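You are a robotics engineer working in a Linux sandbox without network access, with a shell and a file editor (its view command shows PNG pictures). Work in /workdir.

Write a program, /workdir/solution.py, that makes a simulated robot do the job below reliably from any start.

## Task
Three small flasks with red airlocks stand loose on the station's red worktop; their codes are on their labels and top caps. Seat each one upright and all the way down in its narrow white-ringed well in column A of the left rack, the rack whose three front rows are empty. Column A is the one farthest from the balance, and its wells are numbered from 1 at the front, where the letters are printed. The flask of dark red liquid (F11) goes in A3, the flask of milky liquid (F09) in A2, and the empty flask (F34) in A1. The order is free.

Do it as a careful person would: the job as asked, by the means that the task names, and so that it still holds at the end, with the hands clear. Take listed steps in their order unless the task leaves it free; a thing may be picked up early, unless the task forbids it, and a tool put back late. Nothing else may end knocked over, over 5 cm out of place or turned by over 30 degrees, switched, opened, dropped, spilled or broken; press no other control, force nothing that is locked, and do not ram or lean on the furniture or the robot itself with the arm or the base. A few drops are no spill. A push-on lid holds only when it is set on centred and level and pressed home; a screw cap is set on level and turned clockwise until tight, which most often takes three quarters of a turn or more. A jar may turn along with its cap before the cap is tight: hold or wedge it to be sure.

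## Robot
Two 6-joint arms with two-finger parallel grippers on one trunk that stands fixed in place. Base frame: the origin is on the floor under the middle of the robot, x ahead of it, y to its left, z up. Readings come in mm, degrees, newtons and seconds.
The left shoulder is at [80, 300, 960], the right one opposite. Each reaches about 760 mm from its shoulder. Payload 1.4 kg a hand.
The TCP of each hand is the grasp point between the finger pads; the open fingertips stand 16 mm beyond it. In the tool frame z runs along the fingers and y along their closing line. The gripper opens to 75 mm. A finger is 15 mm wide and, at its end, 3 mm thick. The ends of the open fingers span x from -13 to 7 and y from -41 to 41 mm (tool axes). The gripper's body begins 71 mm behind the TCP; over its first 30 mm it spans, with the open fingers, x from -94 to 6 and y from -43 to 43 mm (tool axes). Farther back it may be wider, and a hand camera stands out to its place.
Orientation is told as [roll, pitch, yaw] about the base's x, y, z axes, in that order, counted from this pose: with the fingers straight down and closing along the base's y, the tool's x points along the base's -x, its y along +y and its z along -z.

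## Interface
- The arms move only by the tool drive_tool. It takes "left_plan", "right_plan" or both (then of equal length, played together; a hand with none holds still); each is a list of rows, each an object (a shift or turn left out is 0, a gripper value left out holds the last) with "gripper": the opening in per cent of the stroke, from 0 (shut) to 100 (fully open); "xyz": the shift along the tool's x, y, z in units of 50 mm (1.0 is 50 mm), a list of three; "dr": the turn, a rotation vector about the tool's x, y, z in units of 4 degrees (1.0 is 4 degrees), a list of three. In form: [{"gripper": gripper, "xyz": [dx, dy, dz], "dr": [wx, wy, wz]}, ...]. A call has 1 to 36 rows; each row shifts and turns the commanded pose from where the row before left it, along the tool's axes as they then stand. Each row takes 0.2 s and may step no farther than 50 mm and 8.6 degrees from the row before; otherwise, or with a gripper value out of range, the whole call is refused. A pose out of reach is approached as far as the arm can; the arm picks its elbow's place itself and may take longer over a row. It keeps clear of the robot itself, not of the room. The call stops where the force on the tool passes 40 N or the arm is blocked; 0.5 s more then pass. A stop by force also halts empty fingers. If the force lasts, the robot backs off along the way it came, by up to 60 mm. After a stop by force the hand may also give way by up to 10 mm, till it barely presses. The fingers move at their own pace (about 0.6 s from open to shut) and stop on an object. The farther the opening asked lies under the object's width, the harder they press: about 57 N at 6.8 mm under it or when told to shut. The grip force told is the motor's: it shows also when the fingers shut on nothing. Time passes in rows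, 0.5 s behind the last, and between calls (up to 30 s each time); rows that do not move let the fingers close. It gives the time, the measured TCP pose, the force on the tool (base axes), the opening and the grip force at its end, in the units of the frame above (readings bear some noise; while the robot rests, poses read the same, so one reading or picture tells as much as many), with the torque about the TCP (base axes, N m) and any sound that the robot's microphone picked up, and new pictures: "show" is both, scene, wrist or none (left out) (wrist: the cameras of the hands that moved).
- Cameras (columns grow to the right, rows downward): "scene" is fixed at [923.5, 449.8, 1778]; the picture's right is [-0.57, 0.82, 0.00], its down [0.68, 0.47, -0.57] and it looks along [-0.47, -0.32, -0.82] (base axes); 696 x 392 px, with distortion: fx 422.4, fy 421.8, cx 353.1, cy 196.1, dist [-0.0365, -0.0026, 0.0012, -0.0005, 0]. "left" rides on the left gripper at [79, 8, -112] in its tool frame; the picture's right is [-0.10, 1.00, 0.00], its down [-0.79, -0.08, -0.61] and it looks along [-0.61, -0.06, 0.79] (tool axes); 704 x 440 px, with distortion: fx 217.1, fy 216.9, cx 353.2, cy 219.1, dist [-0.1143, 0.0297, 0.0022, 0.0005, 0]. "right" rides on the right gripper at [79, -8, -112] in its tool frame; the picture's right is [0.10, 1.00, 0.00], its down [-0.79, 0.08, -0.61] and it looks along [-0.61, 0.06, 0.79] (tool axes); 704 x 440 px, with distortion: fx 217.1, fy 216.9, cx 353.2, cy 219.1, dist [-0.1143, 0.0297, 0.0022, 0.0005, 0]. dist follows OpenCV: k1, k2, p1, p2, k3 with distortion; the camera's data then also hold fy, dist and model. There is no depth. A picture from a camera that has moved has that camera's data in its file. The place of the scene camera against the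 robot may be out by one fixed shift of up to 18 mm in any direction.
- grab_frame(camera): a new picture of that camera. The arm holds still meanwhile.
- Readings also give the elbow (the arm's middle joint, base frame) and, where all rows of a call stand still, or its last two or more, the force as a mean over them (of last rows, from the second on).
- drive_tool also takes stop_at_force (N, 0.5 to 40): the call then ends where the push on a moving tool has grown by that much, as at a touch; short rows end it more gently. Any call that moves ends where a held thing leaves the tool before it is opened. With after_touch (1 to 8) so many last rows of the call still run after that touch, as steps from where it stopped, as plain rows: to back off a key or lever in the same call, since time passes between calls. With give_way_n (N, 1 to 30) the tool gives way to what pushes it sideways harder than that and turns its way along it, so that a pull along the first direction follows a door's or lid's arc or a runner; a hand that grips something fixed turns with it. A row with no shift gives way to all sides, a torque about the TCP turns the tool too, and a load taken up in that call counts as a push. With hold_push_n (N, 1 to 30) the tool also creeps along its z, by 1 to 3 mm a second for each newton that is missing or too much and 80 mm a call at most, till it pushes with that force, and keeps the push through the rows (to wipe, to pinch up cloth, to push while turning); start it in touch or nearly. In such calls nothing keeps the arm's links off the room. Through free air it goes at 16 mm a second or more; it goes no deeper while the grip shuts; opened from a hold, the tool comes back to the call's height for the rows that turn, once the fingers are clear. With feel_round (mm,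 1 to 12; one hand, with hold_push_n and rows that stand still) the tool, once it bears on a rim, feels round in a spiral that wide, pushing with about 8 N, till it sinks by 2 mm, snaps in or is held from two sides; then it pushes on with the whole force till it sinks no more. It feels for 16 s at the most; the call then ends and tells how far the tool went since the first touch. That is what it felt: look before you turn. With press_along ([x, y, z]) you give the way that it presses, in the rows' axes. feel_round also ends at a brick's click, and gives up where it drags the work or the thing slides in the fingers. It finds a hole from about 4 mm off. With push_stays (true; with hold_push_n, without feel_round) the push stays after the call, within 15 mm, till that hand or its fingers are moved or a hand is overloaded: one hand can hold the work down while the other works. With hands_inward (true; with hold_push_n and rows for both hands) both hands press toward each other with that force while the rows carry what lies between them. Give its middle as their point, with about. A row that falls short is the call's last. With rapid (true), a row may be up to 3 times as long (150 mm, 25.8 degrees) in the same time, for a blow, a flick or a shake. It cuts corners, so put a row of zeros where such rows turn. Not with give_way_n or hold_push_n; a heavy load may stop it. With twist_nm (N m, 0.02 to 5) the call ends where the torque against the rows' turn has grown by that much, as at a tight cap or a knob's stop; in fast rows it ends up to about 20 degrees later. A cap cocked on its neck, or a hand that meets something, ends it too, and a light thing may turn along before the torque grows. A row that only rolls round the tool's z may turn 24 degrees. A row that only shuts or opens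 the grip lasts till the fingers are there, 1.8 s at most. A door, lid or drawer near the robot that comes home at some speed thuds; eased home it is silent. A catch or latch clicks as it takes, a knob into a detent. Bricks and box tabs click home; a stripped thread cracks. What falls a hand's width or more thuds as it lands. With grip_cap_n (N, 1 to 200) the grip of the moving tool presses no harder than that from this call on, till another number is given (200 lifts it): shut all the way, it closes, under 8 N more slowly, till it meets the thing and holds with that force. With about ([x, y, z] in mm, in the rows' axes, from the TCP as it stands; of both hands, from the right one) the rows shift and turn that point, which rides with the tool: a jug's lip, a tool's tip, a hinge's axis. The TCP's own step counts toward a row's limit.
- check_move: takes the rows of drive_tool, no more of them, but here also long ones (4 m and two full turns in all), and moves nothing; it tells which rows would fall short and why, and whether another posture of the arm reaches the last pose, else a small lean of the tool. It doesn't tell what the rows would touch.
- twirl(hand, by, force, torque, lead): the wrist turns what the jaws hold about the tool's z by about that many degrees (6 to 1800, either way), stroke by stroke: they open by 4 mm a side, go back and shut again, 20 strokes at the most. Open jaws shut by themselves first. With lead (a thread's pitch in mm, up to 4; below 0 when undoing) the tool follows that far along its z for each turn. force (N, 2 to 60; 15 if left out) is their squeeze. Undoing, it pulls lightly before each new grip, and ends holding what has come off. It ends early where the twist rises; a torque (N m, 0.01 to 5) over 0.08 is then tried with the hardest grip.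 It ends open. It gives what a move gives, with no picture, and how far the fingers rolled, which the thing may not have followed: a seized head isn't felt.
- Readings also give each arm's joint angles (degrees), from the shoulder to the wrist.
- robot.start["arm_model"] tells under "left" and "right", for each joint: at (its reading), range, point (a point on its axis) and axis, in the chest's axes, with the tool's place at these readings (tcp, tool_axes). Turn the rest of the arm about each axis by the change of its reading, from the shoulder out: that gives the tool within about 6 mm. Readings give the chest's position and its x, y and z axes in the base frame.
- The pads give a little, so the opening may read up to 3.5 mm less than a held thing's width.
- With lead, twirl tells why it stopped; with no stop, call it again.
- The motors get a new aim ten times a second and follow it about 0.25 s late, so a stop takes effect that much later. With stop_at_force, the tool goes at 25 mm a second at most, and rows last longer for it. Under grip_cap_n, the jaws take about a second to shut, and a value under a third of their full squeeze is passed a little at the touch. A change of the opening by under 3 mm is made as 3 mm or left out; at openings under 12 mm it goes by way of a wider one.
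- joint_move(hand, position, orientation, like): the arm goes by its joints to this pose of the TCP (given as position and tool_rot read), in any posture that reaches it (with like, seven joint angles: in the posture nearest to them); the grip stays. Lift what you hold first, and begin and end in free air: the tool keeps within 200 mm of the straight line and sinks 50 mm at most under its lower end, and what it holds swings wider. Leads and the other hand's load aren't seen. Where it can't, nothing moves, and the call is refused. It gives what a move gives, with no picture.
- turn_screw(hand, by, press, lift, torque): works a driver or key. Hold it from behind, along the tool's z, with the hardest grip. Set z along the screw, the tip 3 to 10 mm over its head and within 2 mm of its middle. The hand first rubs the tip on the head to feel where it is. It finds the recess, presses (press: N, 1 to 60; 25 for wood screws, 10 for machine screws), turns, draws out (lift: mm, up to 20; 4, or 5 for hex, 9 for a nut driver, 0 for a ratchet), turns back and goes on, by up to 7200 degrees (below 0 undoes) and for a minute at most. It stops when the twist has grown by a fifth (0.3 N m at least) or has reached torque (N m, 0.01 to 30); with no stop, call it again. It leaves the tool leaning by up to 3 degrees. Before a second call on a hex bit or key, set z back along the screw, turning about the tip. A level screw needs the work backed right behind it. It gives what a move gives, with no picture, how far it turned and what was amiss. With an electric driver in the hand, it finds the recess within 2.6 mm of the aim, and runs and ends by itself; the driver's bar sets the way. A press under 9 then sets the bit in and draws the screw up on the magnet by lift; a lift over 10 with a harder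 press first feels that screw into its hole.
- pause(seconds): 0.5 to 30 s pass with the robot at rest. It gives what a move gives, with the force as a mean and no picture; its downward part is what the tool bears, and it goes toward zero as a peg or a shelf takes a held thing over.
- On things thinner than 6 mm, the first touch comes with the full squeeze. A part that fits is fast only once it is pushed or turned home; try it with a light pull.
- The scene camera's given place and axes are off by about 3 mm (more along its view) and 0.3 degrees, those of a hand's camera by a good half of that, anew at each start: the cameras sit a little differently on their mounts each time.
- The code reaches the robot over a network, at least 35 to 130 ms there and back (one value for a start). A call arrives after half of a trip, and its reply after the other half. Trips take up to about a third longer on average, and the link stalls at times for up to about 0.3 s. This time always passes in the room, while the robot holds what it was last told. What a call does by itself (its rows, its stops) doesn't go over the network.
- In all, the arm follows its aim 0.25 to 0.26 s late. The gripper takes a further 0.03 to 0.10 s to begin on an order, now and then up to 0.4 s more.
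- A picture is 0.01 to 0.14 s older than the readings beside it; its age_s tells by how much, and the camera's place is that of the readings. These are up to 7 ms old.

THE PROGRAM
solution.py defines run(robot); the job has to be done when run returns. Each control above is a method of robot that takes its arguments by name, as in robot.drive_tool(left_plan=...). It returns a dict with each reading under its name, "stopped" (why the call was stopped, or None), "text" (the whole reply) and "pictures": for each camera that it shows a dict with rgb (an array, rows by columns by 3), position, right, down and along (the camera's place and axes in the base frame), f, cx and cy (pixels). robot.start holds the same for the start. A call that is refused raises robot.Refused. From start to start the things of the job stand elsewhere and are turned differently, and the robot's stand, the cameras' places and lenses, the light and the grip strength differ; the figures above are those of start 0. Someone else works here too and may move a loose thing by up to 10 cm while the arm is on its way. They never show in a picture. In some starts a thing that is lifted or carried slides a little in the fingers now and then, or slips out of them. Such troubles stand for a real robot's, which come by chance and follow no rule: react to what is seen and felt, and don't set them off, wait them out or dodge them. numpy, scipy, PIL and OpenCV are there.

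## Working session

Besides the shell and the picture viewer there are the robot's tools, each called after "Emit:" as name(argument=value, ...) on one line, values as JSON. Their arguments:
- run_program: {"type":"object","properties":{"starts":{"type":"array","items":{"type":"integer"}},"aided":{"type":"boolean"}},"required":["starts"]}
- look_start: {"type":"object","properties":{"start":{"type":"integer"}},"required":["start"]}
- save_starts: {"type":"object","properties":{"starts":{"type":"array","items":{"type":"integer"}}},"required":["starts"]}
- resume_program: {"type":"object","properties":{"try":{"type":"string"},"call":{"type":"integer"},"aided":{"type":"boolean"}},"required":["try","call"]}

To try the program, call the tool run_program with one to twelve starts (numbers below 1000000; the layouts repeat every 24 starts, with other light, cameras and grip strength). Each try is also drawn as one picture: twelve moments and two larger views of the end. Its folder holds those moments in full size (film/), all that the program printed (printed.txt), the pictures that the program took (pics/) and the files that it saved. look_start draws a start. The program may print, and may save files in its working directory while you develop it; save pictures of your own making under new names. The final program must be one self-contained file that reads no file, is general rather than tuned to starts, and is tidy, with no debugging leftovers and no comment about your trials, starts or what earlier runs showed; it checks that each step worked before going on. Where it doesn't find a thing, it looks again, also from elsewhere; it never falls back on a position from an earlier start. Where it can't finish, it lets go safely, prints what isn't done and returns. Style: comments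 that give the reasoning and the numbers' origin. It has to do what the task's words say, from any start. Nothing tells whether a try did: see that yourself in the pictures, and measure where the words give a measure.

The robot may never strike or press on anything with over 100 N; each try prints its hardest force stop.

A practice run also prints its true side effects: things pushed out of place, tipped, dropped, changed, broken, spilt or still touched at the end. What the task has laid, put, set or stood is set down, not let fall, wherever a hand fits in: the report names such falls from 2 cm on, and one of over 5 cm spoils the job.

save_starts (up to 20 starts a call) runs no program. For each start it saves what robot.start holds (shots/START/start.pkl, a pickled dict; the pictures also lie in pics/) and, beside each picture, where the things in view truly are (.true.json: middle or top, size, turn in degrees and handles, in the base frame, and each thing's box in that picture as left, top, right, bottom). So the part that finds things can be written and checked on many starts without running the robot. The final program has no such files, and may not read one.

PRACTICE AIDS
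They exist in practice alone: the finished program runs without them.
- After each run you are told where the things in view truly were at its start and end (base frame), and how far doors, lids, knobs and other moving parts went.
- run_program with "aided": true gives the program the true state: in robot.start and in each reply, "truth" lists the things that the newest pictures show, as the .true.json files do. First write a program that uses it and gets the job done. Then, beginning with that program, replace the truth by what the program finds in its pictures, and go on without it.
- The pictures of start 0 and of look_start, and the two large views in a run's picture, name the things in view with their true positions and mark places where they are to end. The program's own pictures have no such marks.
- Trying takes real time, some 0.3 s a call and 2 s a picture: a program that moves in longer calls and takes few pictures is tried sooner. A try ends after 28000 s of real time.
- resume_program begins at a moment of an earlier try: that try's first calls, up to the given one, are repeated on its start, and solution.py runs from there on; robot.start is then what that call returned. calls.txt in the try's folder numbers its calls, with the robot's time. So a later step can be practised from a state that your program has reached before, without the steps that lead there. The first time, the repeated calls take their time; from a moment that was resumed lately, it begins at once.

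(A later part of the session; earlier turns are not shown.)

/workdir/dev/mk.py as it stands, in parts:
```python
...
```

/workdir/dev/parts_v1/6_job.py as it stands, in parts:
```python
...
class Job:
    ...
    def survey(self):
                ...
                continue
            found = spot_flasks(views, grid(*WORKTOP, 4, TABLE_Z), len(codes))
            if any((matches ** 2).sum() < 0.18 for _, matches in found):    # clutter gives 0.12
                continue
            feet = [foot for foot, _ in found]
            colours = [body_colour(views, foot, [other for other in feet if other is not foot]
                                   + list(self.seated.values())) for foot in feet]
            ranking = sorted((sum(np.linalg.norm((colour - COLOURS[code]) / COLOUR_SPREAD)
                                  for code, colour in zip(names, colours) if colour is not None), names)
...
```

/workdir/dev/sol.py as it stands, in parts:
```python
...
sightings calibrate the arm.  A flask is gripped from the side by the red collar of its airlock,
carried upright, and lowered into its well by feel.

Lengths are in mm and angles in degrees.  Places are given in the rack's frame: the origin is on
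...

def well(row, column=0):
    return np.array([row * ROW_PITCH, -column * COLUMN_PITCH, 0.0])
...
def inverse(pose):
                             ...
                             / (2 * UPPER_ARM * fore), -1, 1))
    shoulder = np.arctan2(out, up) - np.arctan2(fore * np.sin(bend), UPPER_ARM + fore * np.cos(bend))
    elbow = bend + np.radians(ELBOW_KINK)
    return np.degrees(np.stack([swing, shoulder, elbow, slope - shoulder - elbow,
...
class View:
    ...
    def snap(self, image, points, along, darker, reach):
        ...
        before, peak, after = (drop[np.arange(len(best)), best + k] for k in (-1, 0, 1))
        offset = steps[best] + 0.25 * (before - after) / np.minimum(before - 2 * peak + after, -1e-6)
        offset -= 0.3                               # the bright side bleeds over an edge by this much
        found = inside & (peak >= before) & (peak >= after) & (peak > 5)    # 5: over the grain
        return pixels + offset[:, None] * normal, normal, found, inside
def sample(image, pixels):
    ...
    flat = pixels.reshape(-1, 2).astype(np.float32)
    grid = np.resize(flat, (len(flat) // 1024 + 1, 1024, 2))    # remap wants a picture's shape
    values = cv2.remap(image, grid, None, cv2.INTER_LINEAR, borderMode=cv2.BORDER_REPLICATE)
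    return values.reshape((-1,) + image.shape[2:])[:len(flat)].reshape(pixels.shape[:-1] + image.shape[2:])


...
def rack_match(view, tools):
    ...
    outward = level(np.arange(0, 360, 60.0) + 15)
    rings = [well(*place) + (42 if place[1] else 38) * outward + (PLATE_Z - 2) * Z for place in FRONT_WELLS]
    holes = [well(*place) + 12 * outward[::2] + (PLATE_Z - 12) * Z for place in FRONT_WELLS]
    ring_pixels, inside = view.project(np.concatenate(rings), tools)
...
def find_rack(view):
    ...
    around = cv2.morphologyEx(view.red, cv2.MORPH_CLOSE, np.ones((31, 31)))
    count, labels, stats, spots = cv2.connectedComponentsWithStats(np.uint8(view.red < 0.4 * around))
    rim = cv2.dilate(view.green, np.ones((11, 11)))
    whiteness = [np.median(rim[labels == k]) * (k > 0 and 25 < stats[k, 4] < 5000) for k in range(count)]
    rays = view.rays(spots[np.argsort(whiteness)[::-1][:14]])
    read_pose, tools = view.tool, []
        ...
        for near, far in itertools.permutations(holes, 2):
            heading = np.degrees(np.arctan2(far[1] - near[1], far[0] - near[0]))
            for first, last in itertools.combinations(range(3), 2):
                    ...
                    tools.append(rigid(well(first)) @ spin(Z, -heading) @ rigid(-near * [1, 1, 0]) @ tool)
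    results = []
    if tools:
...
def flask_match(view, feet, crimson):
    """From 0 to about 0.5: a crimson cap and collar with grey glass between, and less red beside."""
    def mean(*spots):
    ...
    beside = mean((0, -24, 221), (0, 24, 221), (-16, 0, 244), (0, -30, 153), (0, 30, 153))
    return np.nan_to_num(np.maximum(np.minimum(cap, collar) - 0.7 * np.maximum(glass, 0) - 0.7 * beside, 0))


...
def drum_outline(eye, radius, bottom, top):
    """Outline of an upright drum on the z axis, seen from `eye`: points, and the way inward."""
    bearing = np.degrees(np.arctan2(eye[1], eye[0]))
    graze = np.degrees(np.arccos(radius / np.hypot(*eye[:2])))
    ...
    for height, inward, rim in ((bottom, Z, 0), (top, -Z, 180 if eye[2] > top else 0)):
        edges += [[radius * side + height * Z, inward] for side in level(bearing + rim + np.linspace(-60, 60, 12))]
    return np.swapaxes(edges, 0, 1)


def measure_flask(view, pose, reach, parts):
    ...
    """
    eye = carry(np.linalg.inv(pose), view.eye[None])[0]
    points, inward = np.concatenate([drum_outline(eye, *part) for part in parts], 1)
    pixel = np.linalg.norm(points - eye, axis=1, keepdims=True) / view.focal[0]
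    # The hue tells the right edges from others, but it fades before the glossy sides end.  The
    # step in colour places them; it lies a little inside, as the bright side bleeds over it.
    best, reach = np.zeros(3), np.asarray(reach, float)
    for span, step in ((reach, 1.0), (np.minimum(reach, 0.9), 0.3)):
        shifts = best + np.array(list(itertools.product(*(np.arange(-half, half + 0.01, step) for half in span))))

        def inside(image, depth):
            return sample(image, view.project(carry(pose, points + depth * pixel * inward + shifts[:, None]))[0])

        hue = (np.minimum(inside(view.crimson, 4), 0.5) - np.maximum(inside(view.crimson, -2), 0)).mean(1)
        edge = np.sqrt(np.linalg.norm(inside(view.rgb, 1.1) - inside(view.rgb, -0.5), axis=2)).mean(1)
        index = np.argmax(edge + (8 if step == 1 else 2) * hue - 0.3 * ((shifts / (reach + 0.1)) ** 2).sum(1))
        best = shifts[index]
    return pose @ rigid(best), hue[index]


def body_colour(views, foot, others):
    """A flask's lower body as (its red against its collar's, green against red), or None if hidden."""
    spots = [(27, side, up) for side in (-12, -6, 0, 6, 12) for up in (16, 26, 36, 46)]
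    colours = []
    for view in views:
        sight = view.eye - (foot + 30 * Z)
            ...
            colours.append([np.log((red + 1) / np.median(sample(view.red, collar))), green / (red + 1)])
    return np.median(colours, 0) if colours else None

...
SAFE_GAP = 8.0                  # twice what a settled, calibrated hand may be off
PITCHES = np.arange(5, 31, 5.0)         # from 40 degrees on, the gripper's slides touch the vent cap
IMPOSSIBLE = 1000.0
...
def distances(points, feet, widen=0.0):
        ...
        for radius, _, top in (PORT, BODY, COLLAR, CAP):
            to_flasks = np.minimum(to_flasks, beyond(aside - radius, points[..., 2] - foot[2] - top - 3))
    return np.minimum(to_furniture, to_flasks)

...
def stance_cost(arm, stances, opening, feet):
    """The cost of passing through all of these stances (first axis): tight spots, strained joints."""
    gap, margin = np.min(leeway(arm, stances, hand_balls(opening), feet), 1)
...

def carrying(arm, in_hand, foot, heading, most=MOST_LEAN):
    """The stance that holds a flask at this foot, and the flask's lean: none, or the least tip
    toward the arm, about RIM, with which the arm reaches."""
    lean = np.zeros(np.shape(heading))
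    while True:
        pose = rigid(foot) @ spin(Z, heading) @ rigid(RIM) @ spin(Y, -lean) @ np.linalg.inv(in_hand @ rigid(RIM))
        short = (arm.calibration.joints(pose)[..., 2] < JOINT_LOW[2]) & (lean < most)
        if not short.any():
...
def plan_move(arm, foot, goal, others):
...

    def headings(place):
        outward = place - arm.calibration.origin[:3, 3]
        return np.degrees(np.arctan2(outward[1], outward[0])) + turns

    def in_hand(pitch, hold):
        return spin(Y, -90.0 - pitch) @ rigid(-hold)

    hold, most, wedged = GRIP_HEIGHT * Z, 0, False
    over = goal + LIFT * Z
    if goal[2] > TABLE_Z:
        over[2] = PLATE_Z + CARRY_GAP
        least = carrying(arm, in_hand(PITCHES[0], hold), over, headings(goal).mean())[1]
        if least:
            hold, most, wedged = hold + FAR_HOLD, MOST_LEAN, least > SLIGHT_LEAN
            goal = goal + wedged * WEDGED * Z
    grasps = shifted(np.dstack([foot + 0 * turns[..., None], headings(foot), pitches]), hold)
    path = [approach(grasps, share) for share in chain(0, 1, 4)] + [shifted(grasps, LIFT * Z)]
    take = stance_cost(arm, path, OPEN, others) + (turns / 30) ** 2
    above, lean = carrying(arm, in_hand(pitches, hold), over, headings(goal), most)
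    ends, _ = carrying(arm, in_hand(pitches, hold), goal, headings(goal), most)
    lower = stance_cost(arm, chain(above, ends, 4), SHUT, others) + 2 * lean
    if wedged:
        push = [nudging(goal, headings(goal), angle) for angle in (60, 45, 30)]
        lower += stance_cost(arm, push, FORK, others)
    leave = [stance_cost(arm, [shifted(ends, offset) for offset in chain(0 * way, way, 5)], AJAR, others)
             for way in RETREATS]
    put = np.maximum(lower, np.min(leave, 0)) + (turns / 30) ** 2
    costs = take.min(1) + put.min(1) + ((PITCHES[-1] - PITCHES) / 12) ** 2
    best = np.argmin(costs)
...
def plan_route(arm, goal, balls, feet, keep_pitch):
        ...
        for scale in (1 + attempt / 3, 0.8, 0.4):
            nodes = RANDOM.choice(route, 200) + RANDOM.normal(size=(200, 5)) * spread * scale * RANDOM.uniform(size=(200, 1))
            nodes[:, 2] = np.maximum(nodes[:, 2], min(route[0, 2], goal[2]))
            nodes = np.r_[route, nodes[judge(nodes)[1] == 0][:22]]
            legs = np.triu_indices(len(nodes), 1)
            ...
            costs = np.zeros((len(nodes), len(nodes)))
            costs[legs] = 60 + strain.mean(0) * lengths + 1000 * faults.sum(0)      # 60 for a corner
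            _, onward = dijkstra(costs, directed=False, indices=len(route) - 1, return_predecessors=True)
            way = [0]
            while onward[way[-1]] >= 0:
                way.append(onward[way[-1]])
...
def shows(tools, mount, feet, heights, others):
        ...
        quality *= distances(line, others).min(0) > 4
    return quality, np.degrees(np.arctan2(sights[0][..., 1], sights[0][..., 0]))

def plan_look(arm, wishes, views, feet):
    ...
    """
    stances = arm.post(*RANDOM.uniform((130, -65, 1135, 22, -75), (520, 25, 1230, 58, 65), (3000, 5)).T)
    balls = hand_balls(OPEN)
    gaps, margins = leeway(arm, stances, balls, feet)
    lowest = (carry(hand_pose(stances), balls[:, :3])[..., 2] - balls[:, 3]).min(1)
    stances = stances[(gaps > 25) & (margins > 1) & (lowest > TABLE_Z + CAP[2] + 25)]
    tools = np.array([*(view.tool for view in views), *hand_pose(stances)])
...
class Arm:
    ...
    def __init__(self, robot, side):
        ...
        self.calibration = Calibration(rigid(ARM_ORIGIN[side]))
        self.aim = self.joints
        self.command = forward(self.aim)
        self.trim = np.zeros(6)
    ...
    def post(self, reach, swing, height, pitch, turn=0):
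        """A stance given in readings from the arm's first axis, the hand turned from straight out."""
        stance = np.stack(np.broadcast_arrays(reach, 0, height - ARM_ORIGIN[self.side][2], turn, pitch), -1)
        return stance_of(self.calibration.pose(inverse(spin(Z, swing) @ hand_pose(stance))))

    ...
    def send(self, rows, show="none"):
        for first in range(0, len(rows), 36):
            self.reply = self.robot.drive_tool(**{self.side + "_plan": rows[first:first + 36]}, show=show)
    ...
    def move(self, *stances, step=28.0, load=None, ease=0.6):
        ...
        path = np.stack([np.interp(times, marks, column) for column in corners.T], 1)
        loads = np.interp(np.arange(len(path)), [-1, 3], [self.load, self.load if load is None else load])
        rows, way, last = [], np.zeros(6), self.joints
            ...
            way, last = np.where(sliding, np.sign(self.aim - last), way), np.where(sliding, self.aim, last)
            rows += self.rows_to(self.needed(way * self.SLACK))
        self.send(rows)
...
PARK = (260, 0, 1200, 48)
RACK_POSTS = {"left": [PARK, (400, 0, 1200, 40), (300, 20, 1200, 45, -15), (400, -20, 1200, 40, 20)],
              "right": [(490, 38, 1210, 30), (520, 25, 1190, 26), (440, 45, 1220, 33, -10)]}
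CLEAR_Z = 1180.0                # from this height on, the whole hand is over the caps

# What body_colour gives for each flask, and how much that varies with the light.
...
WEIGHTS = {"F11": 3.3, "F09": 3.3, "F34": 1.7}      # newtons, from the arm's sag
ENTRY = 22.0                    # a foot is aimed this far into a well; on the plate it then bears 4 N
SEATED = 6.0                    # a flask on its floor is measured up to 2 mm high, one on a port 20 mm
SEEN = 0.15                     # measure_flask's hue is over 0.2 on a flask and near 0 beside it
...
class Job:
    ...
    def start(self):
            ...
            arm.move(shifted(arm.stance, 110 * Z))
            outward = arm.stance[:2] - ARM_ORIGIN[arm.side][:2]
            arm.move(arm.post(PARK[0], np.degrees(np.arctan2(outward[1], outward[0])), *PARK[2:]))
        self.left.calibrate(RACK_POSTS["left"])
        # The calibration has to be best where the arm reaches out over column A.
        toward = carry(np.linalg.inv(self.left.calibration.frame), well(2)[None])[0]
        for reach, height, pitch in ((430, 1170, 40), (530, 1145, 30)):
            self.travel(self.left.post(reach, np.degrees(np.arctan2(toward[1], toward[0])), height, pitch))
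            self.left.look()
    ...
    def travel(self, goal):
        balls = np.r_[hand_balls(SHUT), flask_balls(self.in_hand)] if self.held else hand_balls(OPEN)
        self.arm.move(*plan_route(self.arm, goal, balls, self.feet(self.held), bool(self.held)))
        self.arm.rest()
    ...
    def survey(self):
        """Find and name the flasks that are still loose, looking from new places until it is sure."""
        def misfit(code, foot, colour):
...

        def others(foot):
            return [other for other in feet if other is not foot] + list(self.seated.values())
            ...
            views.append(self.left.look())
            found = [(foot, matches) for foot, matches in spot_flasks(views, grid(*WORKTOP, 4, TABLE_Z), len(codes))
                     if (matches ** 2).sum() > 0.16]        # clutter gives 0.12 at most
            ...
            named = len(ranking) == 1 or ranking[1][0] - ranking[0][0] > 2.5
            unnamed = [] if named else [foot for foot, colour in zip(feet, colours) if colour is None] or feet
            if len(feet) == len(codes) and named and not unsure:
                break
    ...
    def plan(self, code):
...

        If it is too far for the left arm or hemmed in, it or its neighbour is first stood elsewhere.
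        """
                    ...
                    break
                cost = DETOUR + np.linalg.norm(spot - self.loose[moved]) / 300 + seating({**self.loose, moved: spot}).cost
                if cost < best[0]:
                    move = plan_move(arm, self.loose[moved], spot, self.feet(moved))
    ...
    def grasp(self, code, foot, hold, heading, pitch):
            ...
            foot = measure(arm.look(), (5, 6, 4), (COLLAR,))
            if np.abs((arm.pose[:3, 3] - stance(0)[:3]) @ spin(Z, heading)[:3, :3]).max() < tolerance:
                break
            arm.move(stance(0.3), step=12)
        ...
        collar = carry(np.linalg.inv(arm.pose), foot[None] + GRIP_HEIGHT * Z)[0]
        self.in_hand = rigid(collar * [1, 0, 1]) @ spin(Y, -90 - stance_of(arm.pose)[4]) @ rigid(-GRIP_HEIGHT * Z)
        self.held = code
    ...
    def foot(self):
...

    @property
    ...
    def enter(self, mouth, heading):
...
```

```bash
cd /workdir/dev; python - <<'E'
from sub import *
# ---- head
sub('H','''carried upright, and lowered into its well by feel.
''','''carried upright, and lowered into its well by feel.  Where a well lies beyond the arm's reach, the
flask is leaned into it and then pushed upright.
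''')
sub('H','''def well(row''','''def heading_of(vectors):
    return np.degrees(np.arctan2(vectors[..., 1], vectors[..., 0]))


def well(row''')
sub('H','''    shoulder = np.arctan2(out, up) - np.arctan2(fore * np.sin(bend), UPPER_ARM + fore * np.cos(bend))
''','''    shoulder = np.arctan2(out, up) - np.arctan2(np.sin(bend), UPPER_ARM / fore + np.cos(bend))
''')
# ---- vision
sub('V','''        offset = steps[best] + 0.25 * (before - after) / np.minimum(before - 2 * peak + after, -1e-6)
        offset -= 0.3                               # the bright side bleeds over an edge by this much
''','''        curve = np.minimum(before - 2 * peak + after, -1e-6)
        # The peak of a parabola, less the 0.3 pixels by which the bright side bleeds over an edge.
        offset = steps[best] + 0.25 * (before - after) / curve - 0.3
''')
sub('V','''    grid = np.resize(flat, (len(flat) // 1024 + 1, 1024, 2))    # remap wants a picture's shape
    values = cv2.remap(image, grid, None, cv2.INTER_LINEAR, borderMode=cv2.BORDER_REPLICATE)
    return values.reshape((-1,) + image.shape[2:])[:len(flat)].reshape(pixels.shape[:-1] + image.shape[2:])
''','''    table = np.resize(flat, (len(flat) // 1024 + 1, 1024, 2))   # remap wants a picture's shape
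    values = cv2.remap(image, table, None, cv2.INTER_LINEAR, borderMode=cv2.BORDER_REPLICATE)
    channels = image.shape[2:]
    return values.reshape(-1, *channels)[:len(flat)].reshape(pixels.shape[:-1] + channels)
''')
sub('V','''    rings = [well(*place) + (42 if place[1] else 38) * outward + (PLATE_Z - 2) * Z for place in FRONT_WELLS]
''','''    rings = [well(row, column) + (42 if column else 38) * outward + (PLATE_Z - 2) * Z
             for row, column in FRONT_WELLS]
''')
sub('V','''    count, labels, stats, spots = cv2.connectedComponentsWithStats(np.uint8(view.red < 0.4 * around))
''','''    dark = np.uint8(view.red < 0.4 * around)
    count, labels, stats, spots = cv2.connectedComponentsWithStats(dark)
''')
sub('V','''    whiteness = [np.median(rim[labels == k]) * (k > 0 and 25 < stats[k, 4] < 5000) for k in range(count)]
''','''    whiteness = [np.median(rim[labels == k]) * (k > 0 and 25 < stats[k, cv2.CC_STAT_AREA] < 5000)
                 for k in range(count)]
''')
cut('V','''            heading = np.degrees(np.arctan2(far[1]''','    results = []','''            heading, span = heading_of(far - near), np.linalg.norm(far - near)
            for first, last in itertools.combinations(range(3), 2):
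                if abs(span / (last - first) - ROW_PITCH) < 6 and abs(heading) < 100:
                    to_rack = rigid(well(first)) @ spin(Z, -heading) @ rigid(-near * [1, 1, 0])
                    tools.append(to_rack @ tool)
''')
# ---- flasks
sub('F','"""From 0 to about 0.5: a crimson cap and collar with grey glass between, and less red beside."""','"""From 0 to about 0.5: a crimson cap and collar with grey glass between, less red beside."""')
sub('F','''    return np.nan_to_num(np.maximum(np.minimum(cap, collar) - 0.7 * np.maximum(glass, 0) - 0.7 * beside, 0))
''','''    match = np.minimum(cap, collar) - 0.7 * (np.maximum(glass, 0) + beside)
    return np.nan_to_num(np.maximum(match, 0))
''')
sub('F','bearing = np.degrees(np.arctan2(eye[1], eye[0]))','bearing = heading_of(eye)')
sub('F','''        edges += [[radius * side + height * Z, inward] for side in level(bearing + rim + np.linspace(-60, 60, 12))]
''','''        edges += [[radius * side + height * Z, inward]
                  for side in level(bearing + rim + np.linspace(-60, 60, 12))]
''')
cut('F','''    eye = carry(np.linalg.inv(pose), view.eye''','def body_colour','''    eye = carry(np.linalg.inv(pose), view.eye[None])[0]
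    points, inward = np.concatenate([drum_outline(eye, *part) for part in parts], 1)
    pixel = np.linalg.norm(points - eye, axis=1, keepdims=True) / view.focal[0]

    def inside(image, depth):
        """For each shift, the image this many pixels inside the outline."""
        spots = carry(pose, points + depth * pixel * inward + shifts[:, None])
        return sample(image, view.project(spots)[0])

    # The hue tells the right edges from others, but it fades before the glossy sides end.  The
    # step in colour places them; it lies a little inside, as the bright side bleeds over it.
    best, reach = np.zeros(3), np.asarray(reach, float)
    for span, step, hue_weight in ((reach, 1.0, 8), (np.minimum(reach, 0.9), 0.3, 2)):
        ranges = [np.arange(-half, half + 0.01, step) for half in span]
        shifts = best + np.array(list(itertools.product(*ranges)))
        hue = np.minimum(inside(view.crimson, 4), 0.5) - np.maximum(inside(view.crimson, -2), 0)
        edge = np.sqrt(np.linalg.norm(inside(view.rgb, 1.1) - inside(view.rgb, -0.5), axis=2))
        surprise = ((shifts / (reach + 0.1)) ** 2).sum(1)
        index = np.argmax((edge + hue_weight * hue).mean(1) - 0.3 * surprise)
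        best = shifts[index]
    return pose @ rigid(best), hue[index].mean()


''')
cut('F','''    """A flask's lower body''','    return np.median(colours','''    """A flask's lower body as (red against its collar's, green against red); None if hidden."""
    on_body = [(27, side, up) for side in (-12, -6, 0, 6, 12) for up in (16, 26, 36, 46)]
    on_collar = [(20, side, GRIP_HEIGHT) for side in (-8, 0, 8)]
    colours = []
    for view in views:
        sight = view.eye - (foot + 30 * Z)
        line = foot + 30 * Z + np.outer(np.linspace(0.05, 1, 40), sight)
        body, body_inside = facing(view, foot[None], on_body)
        collar, collar_inside = facing(view, foot[None], on_collar)
        if body_inside.all() and collar_inside.all() and distances(line, others).min() > 0:
            red, green, _ = np.median(sample(view.rgb, body[0]), 0)
            collar_red = np.median(sample(view.red, collar))
            colours.append([np.log((red + 1) / collar_red), green / (red + 1)])
''')
# ---- plan
sub('P',"# from 40 degrees on, the gripper's slides touch the vent cap","# of a grip; at 40 the gripper's slides touch the vent cap")
sub('P','''            to_flasks = np.minimum(to_flasks, beyond(aside - radius, points[..., 2] - foot[2] - top - 3))
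''','''            above = points[..., 2] - foot[2] - top - 3      # 3 for the tallest flask
            to_flasks = np.minimum(to_flasks, beyond(aside - radius, above))
''')
sub('P','"""The cost of passing through all of these stances (first axis): tight spots, strained joints."""','"""The cost of passing through these stances (first axis): tight spots and strained joints."""')
sub('P','''    lean = np.zeros(np.shape(heading))
    while True:
        pose = rigid(foot) @ spin(Z, heading) @ rigid(RIM) @ spin(Y, -lean) @ np.linalg.inv(in_hand @ rigid(RIM))
''','''    pivot = rigid(foot) @ spin(Z, heading) @ rigid(RIM)
    lean = np.zeros(np.shape(heading))
    while True:
        pose = pivot @ spin(Y, -lean) @ np.linalg.inv(in_hand @ rigid(RIM))
''')
sub('P','''def carrying(''','''def gripped(pitch, hold=GRIP_HEIGHT * Z):
    """An upright flask's pose in the frame of a hand with this pitch, whose TCP is at `hold`."""
    return spin(Y, -90.0 - pitch) @ rigid(-hold)


def carrying(''')
cut('P','''    def headings(place):''','''    costs = take.min(1)''','''    def headings(place):
        return heading_of(place - arm.calibration.origin[:3, 3]) + turns

    hold, most, wedged = GRIP_HEIGHT * Z, 0, False
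    over = goal + LIFT * Z
    if goal[2] > TABLE_Z:       # a well: must the flask lean, even in the flattest grip?
        over[2] = PLATE_Z + CARRY_GAP
        _, least = carrying(arm, gripped(PITCHES[0]), over, headings(goal).mean())
        if least:
            hold, most, wedged = hold + FAR_HOLD, MOST_LEAN, least > SLIGHT_LEAN
            goal = goal + wedged * WEDGED * Z

    grasps = shifted(np.dstack([foot + 0 * turns[..., None], headings(foot), pitches]), hold)
    path = [approach(grasps, share) for share in chain(0, 1, 4)] + [shifted(grasps, LIFT * Z)]
    take = stance_cost(arm, path, OPEN, others) + (turns / 30) ** 2

    above, lean = carrying(arm, gripped(pitches, hold), over, headings(goal), most)
    ends, _ = carrying(arm, gripped(pitches, hold), goal, headings(goal), most)
    lower = stance_cost(arm, chain(above, ends, 4), SHUT, others) + 2 * lean
    if wedged:
        push = [nudging(goal, headings(goal), angle) for angle in (60, 45, 30)]
        lower += stance_cost(arm, push, FORK, others)
    leave = [stance_cost(arm, chain(ends, shifted(ends, way), 5), AJAR, others) for way in RETREATS]
    put = np.maximum(lower, np.min(leave, 0)) + (turns / 30) ** 2

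''')
sub('P','''            nodes = RANDOM.choice(route, 200) + RANDOM.normal(size=(200, 5)) * spread * scale * RANDOM.uniform(size=(200, 1))
''','''            nodes = RANDOM.choice(route, 200)
            nodes += RANDOM.normal(size=(200, 5)) * spread * scale * RANDOM.uniform(size=(200, 1))
''')
sub('P','''            costs[legs] = 60 + strain.mean(0) * lengths + 1000 * faults.sum(0)      # 60 for a corner
            _, onward = dijkstra(costs, directed=False, indices=len(route) - 1, return_predecessors=True)
''','''            costs[legs] = 60 + strain.mean(0) * lengths + 1000 * faults.sum(0)  # 60 for a corner
            _, onward = dijkstra(costs, directed=False, indices=len(route) - 1,
                                 return_predecessors=True)
''')
sub('P','return quality, np.degrees(np.arctan2(sights[0][..., 1], sights[0][..., 0]))','return quality, heading_of(sights[0])')
sub('P','''    stances = arm.post(*RANDOM.uniform((130, -65, 1135, 22, -75), (520, 25, 1230, 58, 65), (3000, 5)).T)
''','''    posts = RANDOM.uniform((130, -65, 1135, 22, -75), (520, 25, 1230, 58, 65), (3000, 5))
    stances = arm.post(*posts.T)
''')
# ---- arm
cut('A','''        """A stance given in readings''','''        return stance_of(self.calibration.pose(inverse''','''        """A stance given as read, from the arm's first axis; `turn` is from straight outward."""
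        rise = height - ARM_ORIGIN[self.side][2]
        stance = np.stack(np.broadcast_arrays(reach, 0, rise, turn, pitch), -1)
''')
cut('A','''        for first in range(0, len(rows), 36):''','''        self.aim = self.joints
        self.command = self.needed()''','''        for first in range(0, len(rows), 36):       # the most that a call takes
            try:
                plan = {self.side + "_plan": rows[first:first + 36]}
                self.reply = self.robot.drive_tool(**plan, show=show)
                reason = self.reply["stopped"]
                if "out of reach" in self.reply["text"]:
                    reason = reason or "out of reach"
            except self.robot.Refused as refusal:
                reason = str(refusal)
            if reason:
                self.anchor()
                raise Trouble(f"the {self.side} arm stopped: {reason}")

    def anchor(self):
        """After a stop the command is unknown; a joint move to where the hand is sets it anew."""
''')
cut('A','''        loads = np.interp(''','''            rows += self.rows_to(self.needed(way''','''        loads = np.interp(range(len(path)), [-1, 3], [self.load, self.load if load is None else load])
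        aims = self.calibration.joints(hand_pose(path), loads[:, None])
        rows, way, last = [], np.zeros(6), self.joints
        for self.aim, self.load in zip(aims, loads):
            sliding = np.abs(self.aim - last) > self.JUMP
            way = np.where(sliding, np.sign(self.aim - last), way)
            last = np.where(sliding, self.aim, last)
''')
sub('A','''        loads = np.interp(range(len(path)), [-1, 3], [self.load, self.load if load is None else load])
''','''        load = self.load if load is None else load
        loads = np.interp(np.arange(len(path)), [-1, 3], [self.load, load])
''')
# ---- job
cut('J','RACK_POSTS = {','CLEAR_Z =','''RACK_POSTS = {
    "left": [PARK, (400, 0, 1200, 40), (300, 20, 1200, 45, -15), (400, -20, 1200, 40, 20)],
    "right": [(490, 38, 1210, 30), (520, 25, 1190, 26), (440, 45, 1220, 33, -10)]}
''')
sub('J',"# a foot is aimed this far into a well; on the plate it then bears 4 N","# a foot is aimed this far into a well; if it misses, it bears 4 N")
sub('J',"# a flask on its floor is measured up to 2 mm high, one on a port 20 mm","# a seated flask measures within 2 mm, one on a port 20 mm high")
sub('J','''            outward = arm.stance[:2] - ARM_ORIGIN[arm.side][:2]
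            arm.move(arm.post(PARK[0], np.degrees(np.arctan2(outward[1], outward[0])), *PARK[2:]))
''','''            swing = heading_of(arm.stance[:3] - ARM_ORIGIN[arm.side])
            arm.move(arm.post(PARK[0], swing, *PARK[2:]))
''')
sub('J','''        toward = carry(np.linalg.inv(self.left.calibration.frame), well(2)[None])[0]
''','''        swing = heading_of(carry(np.linalg.inv(self.left.calibration.frame), well(2)[None])[0])
''')
sub('J','self.left.post(reach, np.degrees(np.arctan2(toward[1], toward[0])), height, pitch)','self.left.post(reach, swing, height, pitch)')
sub('J','''        balls = np.r_[hand_balls(SHUT), flask_balls(self.in_hand)] if self.held else hand_balls(OPEN)
''','''        balls = hand_balls(OPEN)
        if self.held:
            balls = np.r_[hand_balls(SHUT), flask_balls(self.in_hand)]
''')
cut('J','''        """Find and name the flasks''','''        def others(foot)''','''        """Find and name the flasks that are still loose, looking from new places till sure."""
        def misfit(code, foot, colour):
            """How unlike this code's flask one is, by its colour and by where it last stood."""
            moved = code in self.loose and np.linalg.norm(foot - self.loose[code]) > 25
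            off = 0 if colour is None else np.linalg.norm((colour - COLOURS[code]) / COLOUR_SPREAD)
            return 3 * moved + off

''')
cut('J','''            found = [(foot, matches)''','''            colours = [''','''            found = spot_flasks(views, grid(*WORKTOP, 4, TABLE_Z), len(codes))
            # Clutter scores 0.12 at most.  One view alone leaves a distance open by a centimetre.
            found = [(foot, matches) for foot, matches in found if (matches ** 2).sum() > 0.16]
            feet = [foot for foot, _ in found]
            unsure = [foot for foot, matches in found
                      if (matches > 0.3).sum() < 2 and len(views) < 6]
''')
sub('J','''            unnamed = [] if named else [foot for foot, colour in zip(feet, colours) if colour is None] or feet
''','''            hidden = [foot for foot, colour in zip(feet, colours) if colour is None]
            unnamed = [] if named else hidden or feet
''')
sub('J',"If it is too far for the left arm or hemmed in, it or its neighbour is first stood elsewhere.","If it is too far for the left arm or hemmed in, it or a neighbour is first stood elsewhere.")
sub('J','''                cost = DETOUR + np.linalg.norm(spot - self.loose[moved]) / 300 + seating({**self.loose, moved: spot}).cost
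''','''                cost = (DETOUR + np.linalg.norm(spot - self.loose[moved]) / 300
                        + seating({**self.loose, moved: spot}).cost)
''')
sub('J','''            if np.abs((arm.pose[:3, 3] - stance(0)[:3]) @ spin(Z, heading)[:3, :3]).max() < tolerance:
''','''            miss = (arm.pose[:3, 3] - stance(0)[:3]) @ spin(Z, heading)[:3, :3]
            if np.abs(miss).max() < tolerance:
''')
sub('J','rigid(collar * [1, 0, 1]) @ spin(Y, -90 - stance_of(arm.pose)[4]) @ rigid(-GRIP_HEIGHT * Z)','rigid(collar * [1, 0, 1]) @ gripped(stance_of(arm.pose)[4])')
sub('J','''        return carry(self.arm.pose @ self.in_hand, RIM[None])[0] - spin(Z, self.arm.stance[3])[:3, :3] @ RIM
''','''        pivot = carry(self.arm.pose @ self.in_hand, RIM[None])[0]
        return pivot - spin(Z, self.arm.stance[3])[:3, :3] @ RIM
''')
sub('J','''        with contextlib.suppress(Trouble):  # the sag may be taken for a block; the foot's height tells
            self.arm.move(self.holding(mouth + 8 * Z, heading), self.holding(mouth - ENTRY * Z, heading), step=7)
''','''        with contextlib.suppress(Trouble):  # sag may be taken for a block; the foot's height tells
            self.arm.move(*[self.holding(mouth + up * Z, heading) for up in (8, -ENTRY)], step=7)
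''')
sub('J',"A well takes it from about 6 mm off; the further tries lie around the first at that distance.","A well takes it from about 6 mm off, so the further aims lie that far around the first.")
sub('J','''            gap, margin = leeway(self.arm, self.holding(foot, heading), hand_balls(AJAR), self.feet(self.held))
''','''            stance = self.holding(foot, heading)
            gap, margin = leeway(self.arm, stance, hand_balls(AJAR), self.feet(self.held))
''')
sub('J','''            pose, hue = measure_flask(views[-1], rigid(seat(code) + 5 * Z), (5, 5, 21), (CAPS[code], COLLAR))
''','''            pose, hue = measure_flask(views[-1], rigid(seat(code) + 5 * Z), (5, 5, 21),
                                      (CAPS[code], COLLAR))
''')
sub('J','''        """The last resort with a flask in the hand: lower it till something bears it, and leave it."""
        with contextlib.suppress(Trouble):
            self.lower(np.r_[self.foot[:2], WELL_FLOOR_Z if self.over_rack else TABLE_Z], self.arm.stance[3])
''','''        """The last resort with a held flask: lower it till something bears it, and leave it."""
        with contextlib.suppress(Trouble):
            ground = WELL_FLOOR_Z if self.over_rack else TABLE_Z
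            self.lower(np.r_[self.foot[:2], ground], self.arm.stance[3])
''')
sub('J','''        print(f"{code} is seated in A{row + 1}" if code in job.done else f"NOT DONE: {code} in A{row + 1}")
''','''        print(f"{code} in A{row + 1}:", "seated" if code in job.done else "NOT DONE")
''')
E
python mk.py hook.py; awk 'length>100 {print substr(FILENAME,1,9)":"FNR":"$0}' parts/*.py; cp /tmp/after.txt /tmp/before.txt; python t15.py 0 1 2 3 4 5 6 7 8 9 10 11 12 13 14 15 16 17 18 19 20 21 22 > /tmp/after.txt; diff <(sed 's/ t[0-9]*$//' /tmp/before.txt) <(sed 's/ t[0-9]*$//' /tmp/after.txt); python - <<'E'
import ast,re,collections
src=open('/workdir/dev/sol.py').read(); t=ast.parse(src)
names=collections.Counter(re.findall(r'[A-Za-z_]\w*',src))
for n in ast.walk(t):
    if isinstance(n,(ast.FunctionDef,ast.ClassDef)) and names[n.name]<2: print('unused',n.name)
    if isinstance(n,ast.Name) and isinstance(n.ctx,ast.Store) and names[n.id]<2: print('unused',n.id)
    if isinstance(n,ast.FunctionDef):
        st={x.id for x in ast.walk(n) if isinstance(x,ast.Name) and isinstance(x.ctx,ast.Store)}|{a.arg for a in n.args.args}
        ld={x.id for x in ast.walk(n) if isinstance(x,ast.Name) and isinstance(x.ctx,ast.Load)}
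        if st-ld-{'_'}: print(n.name,st-ld-{'_'})
E
```

```text
unused run
```

```bash
cd /workdir; cp -r dev/parts dev/parts_v6; python dev/mk.py final; wc -l solution.py; grep -n "open(\|pickle\|dbg\|truth" solution.py
```

```text
1371 solution.py
```

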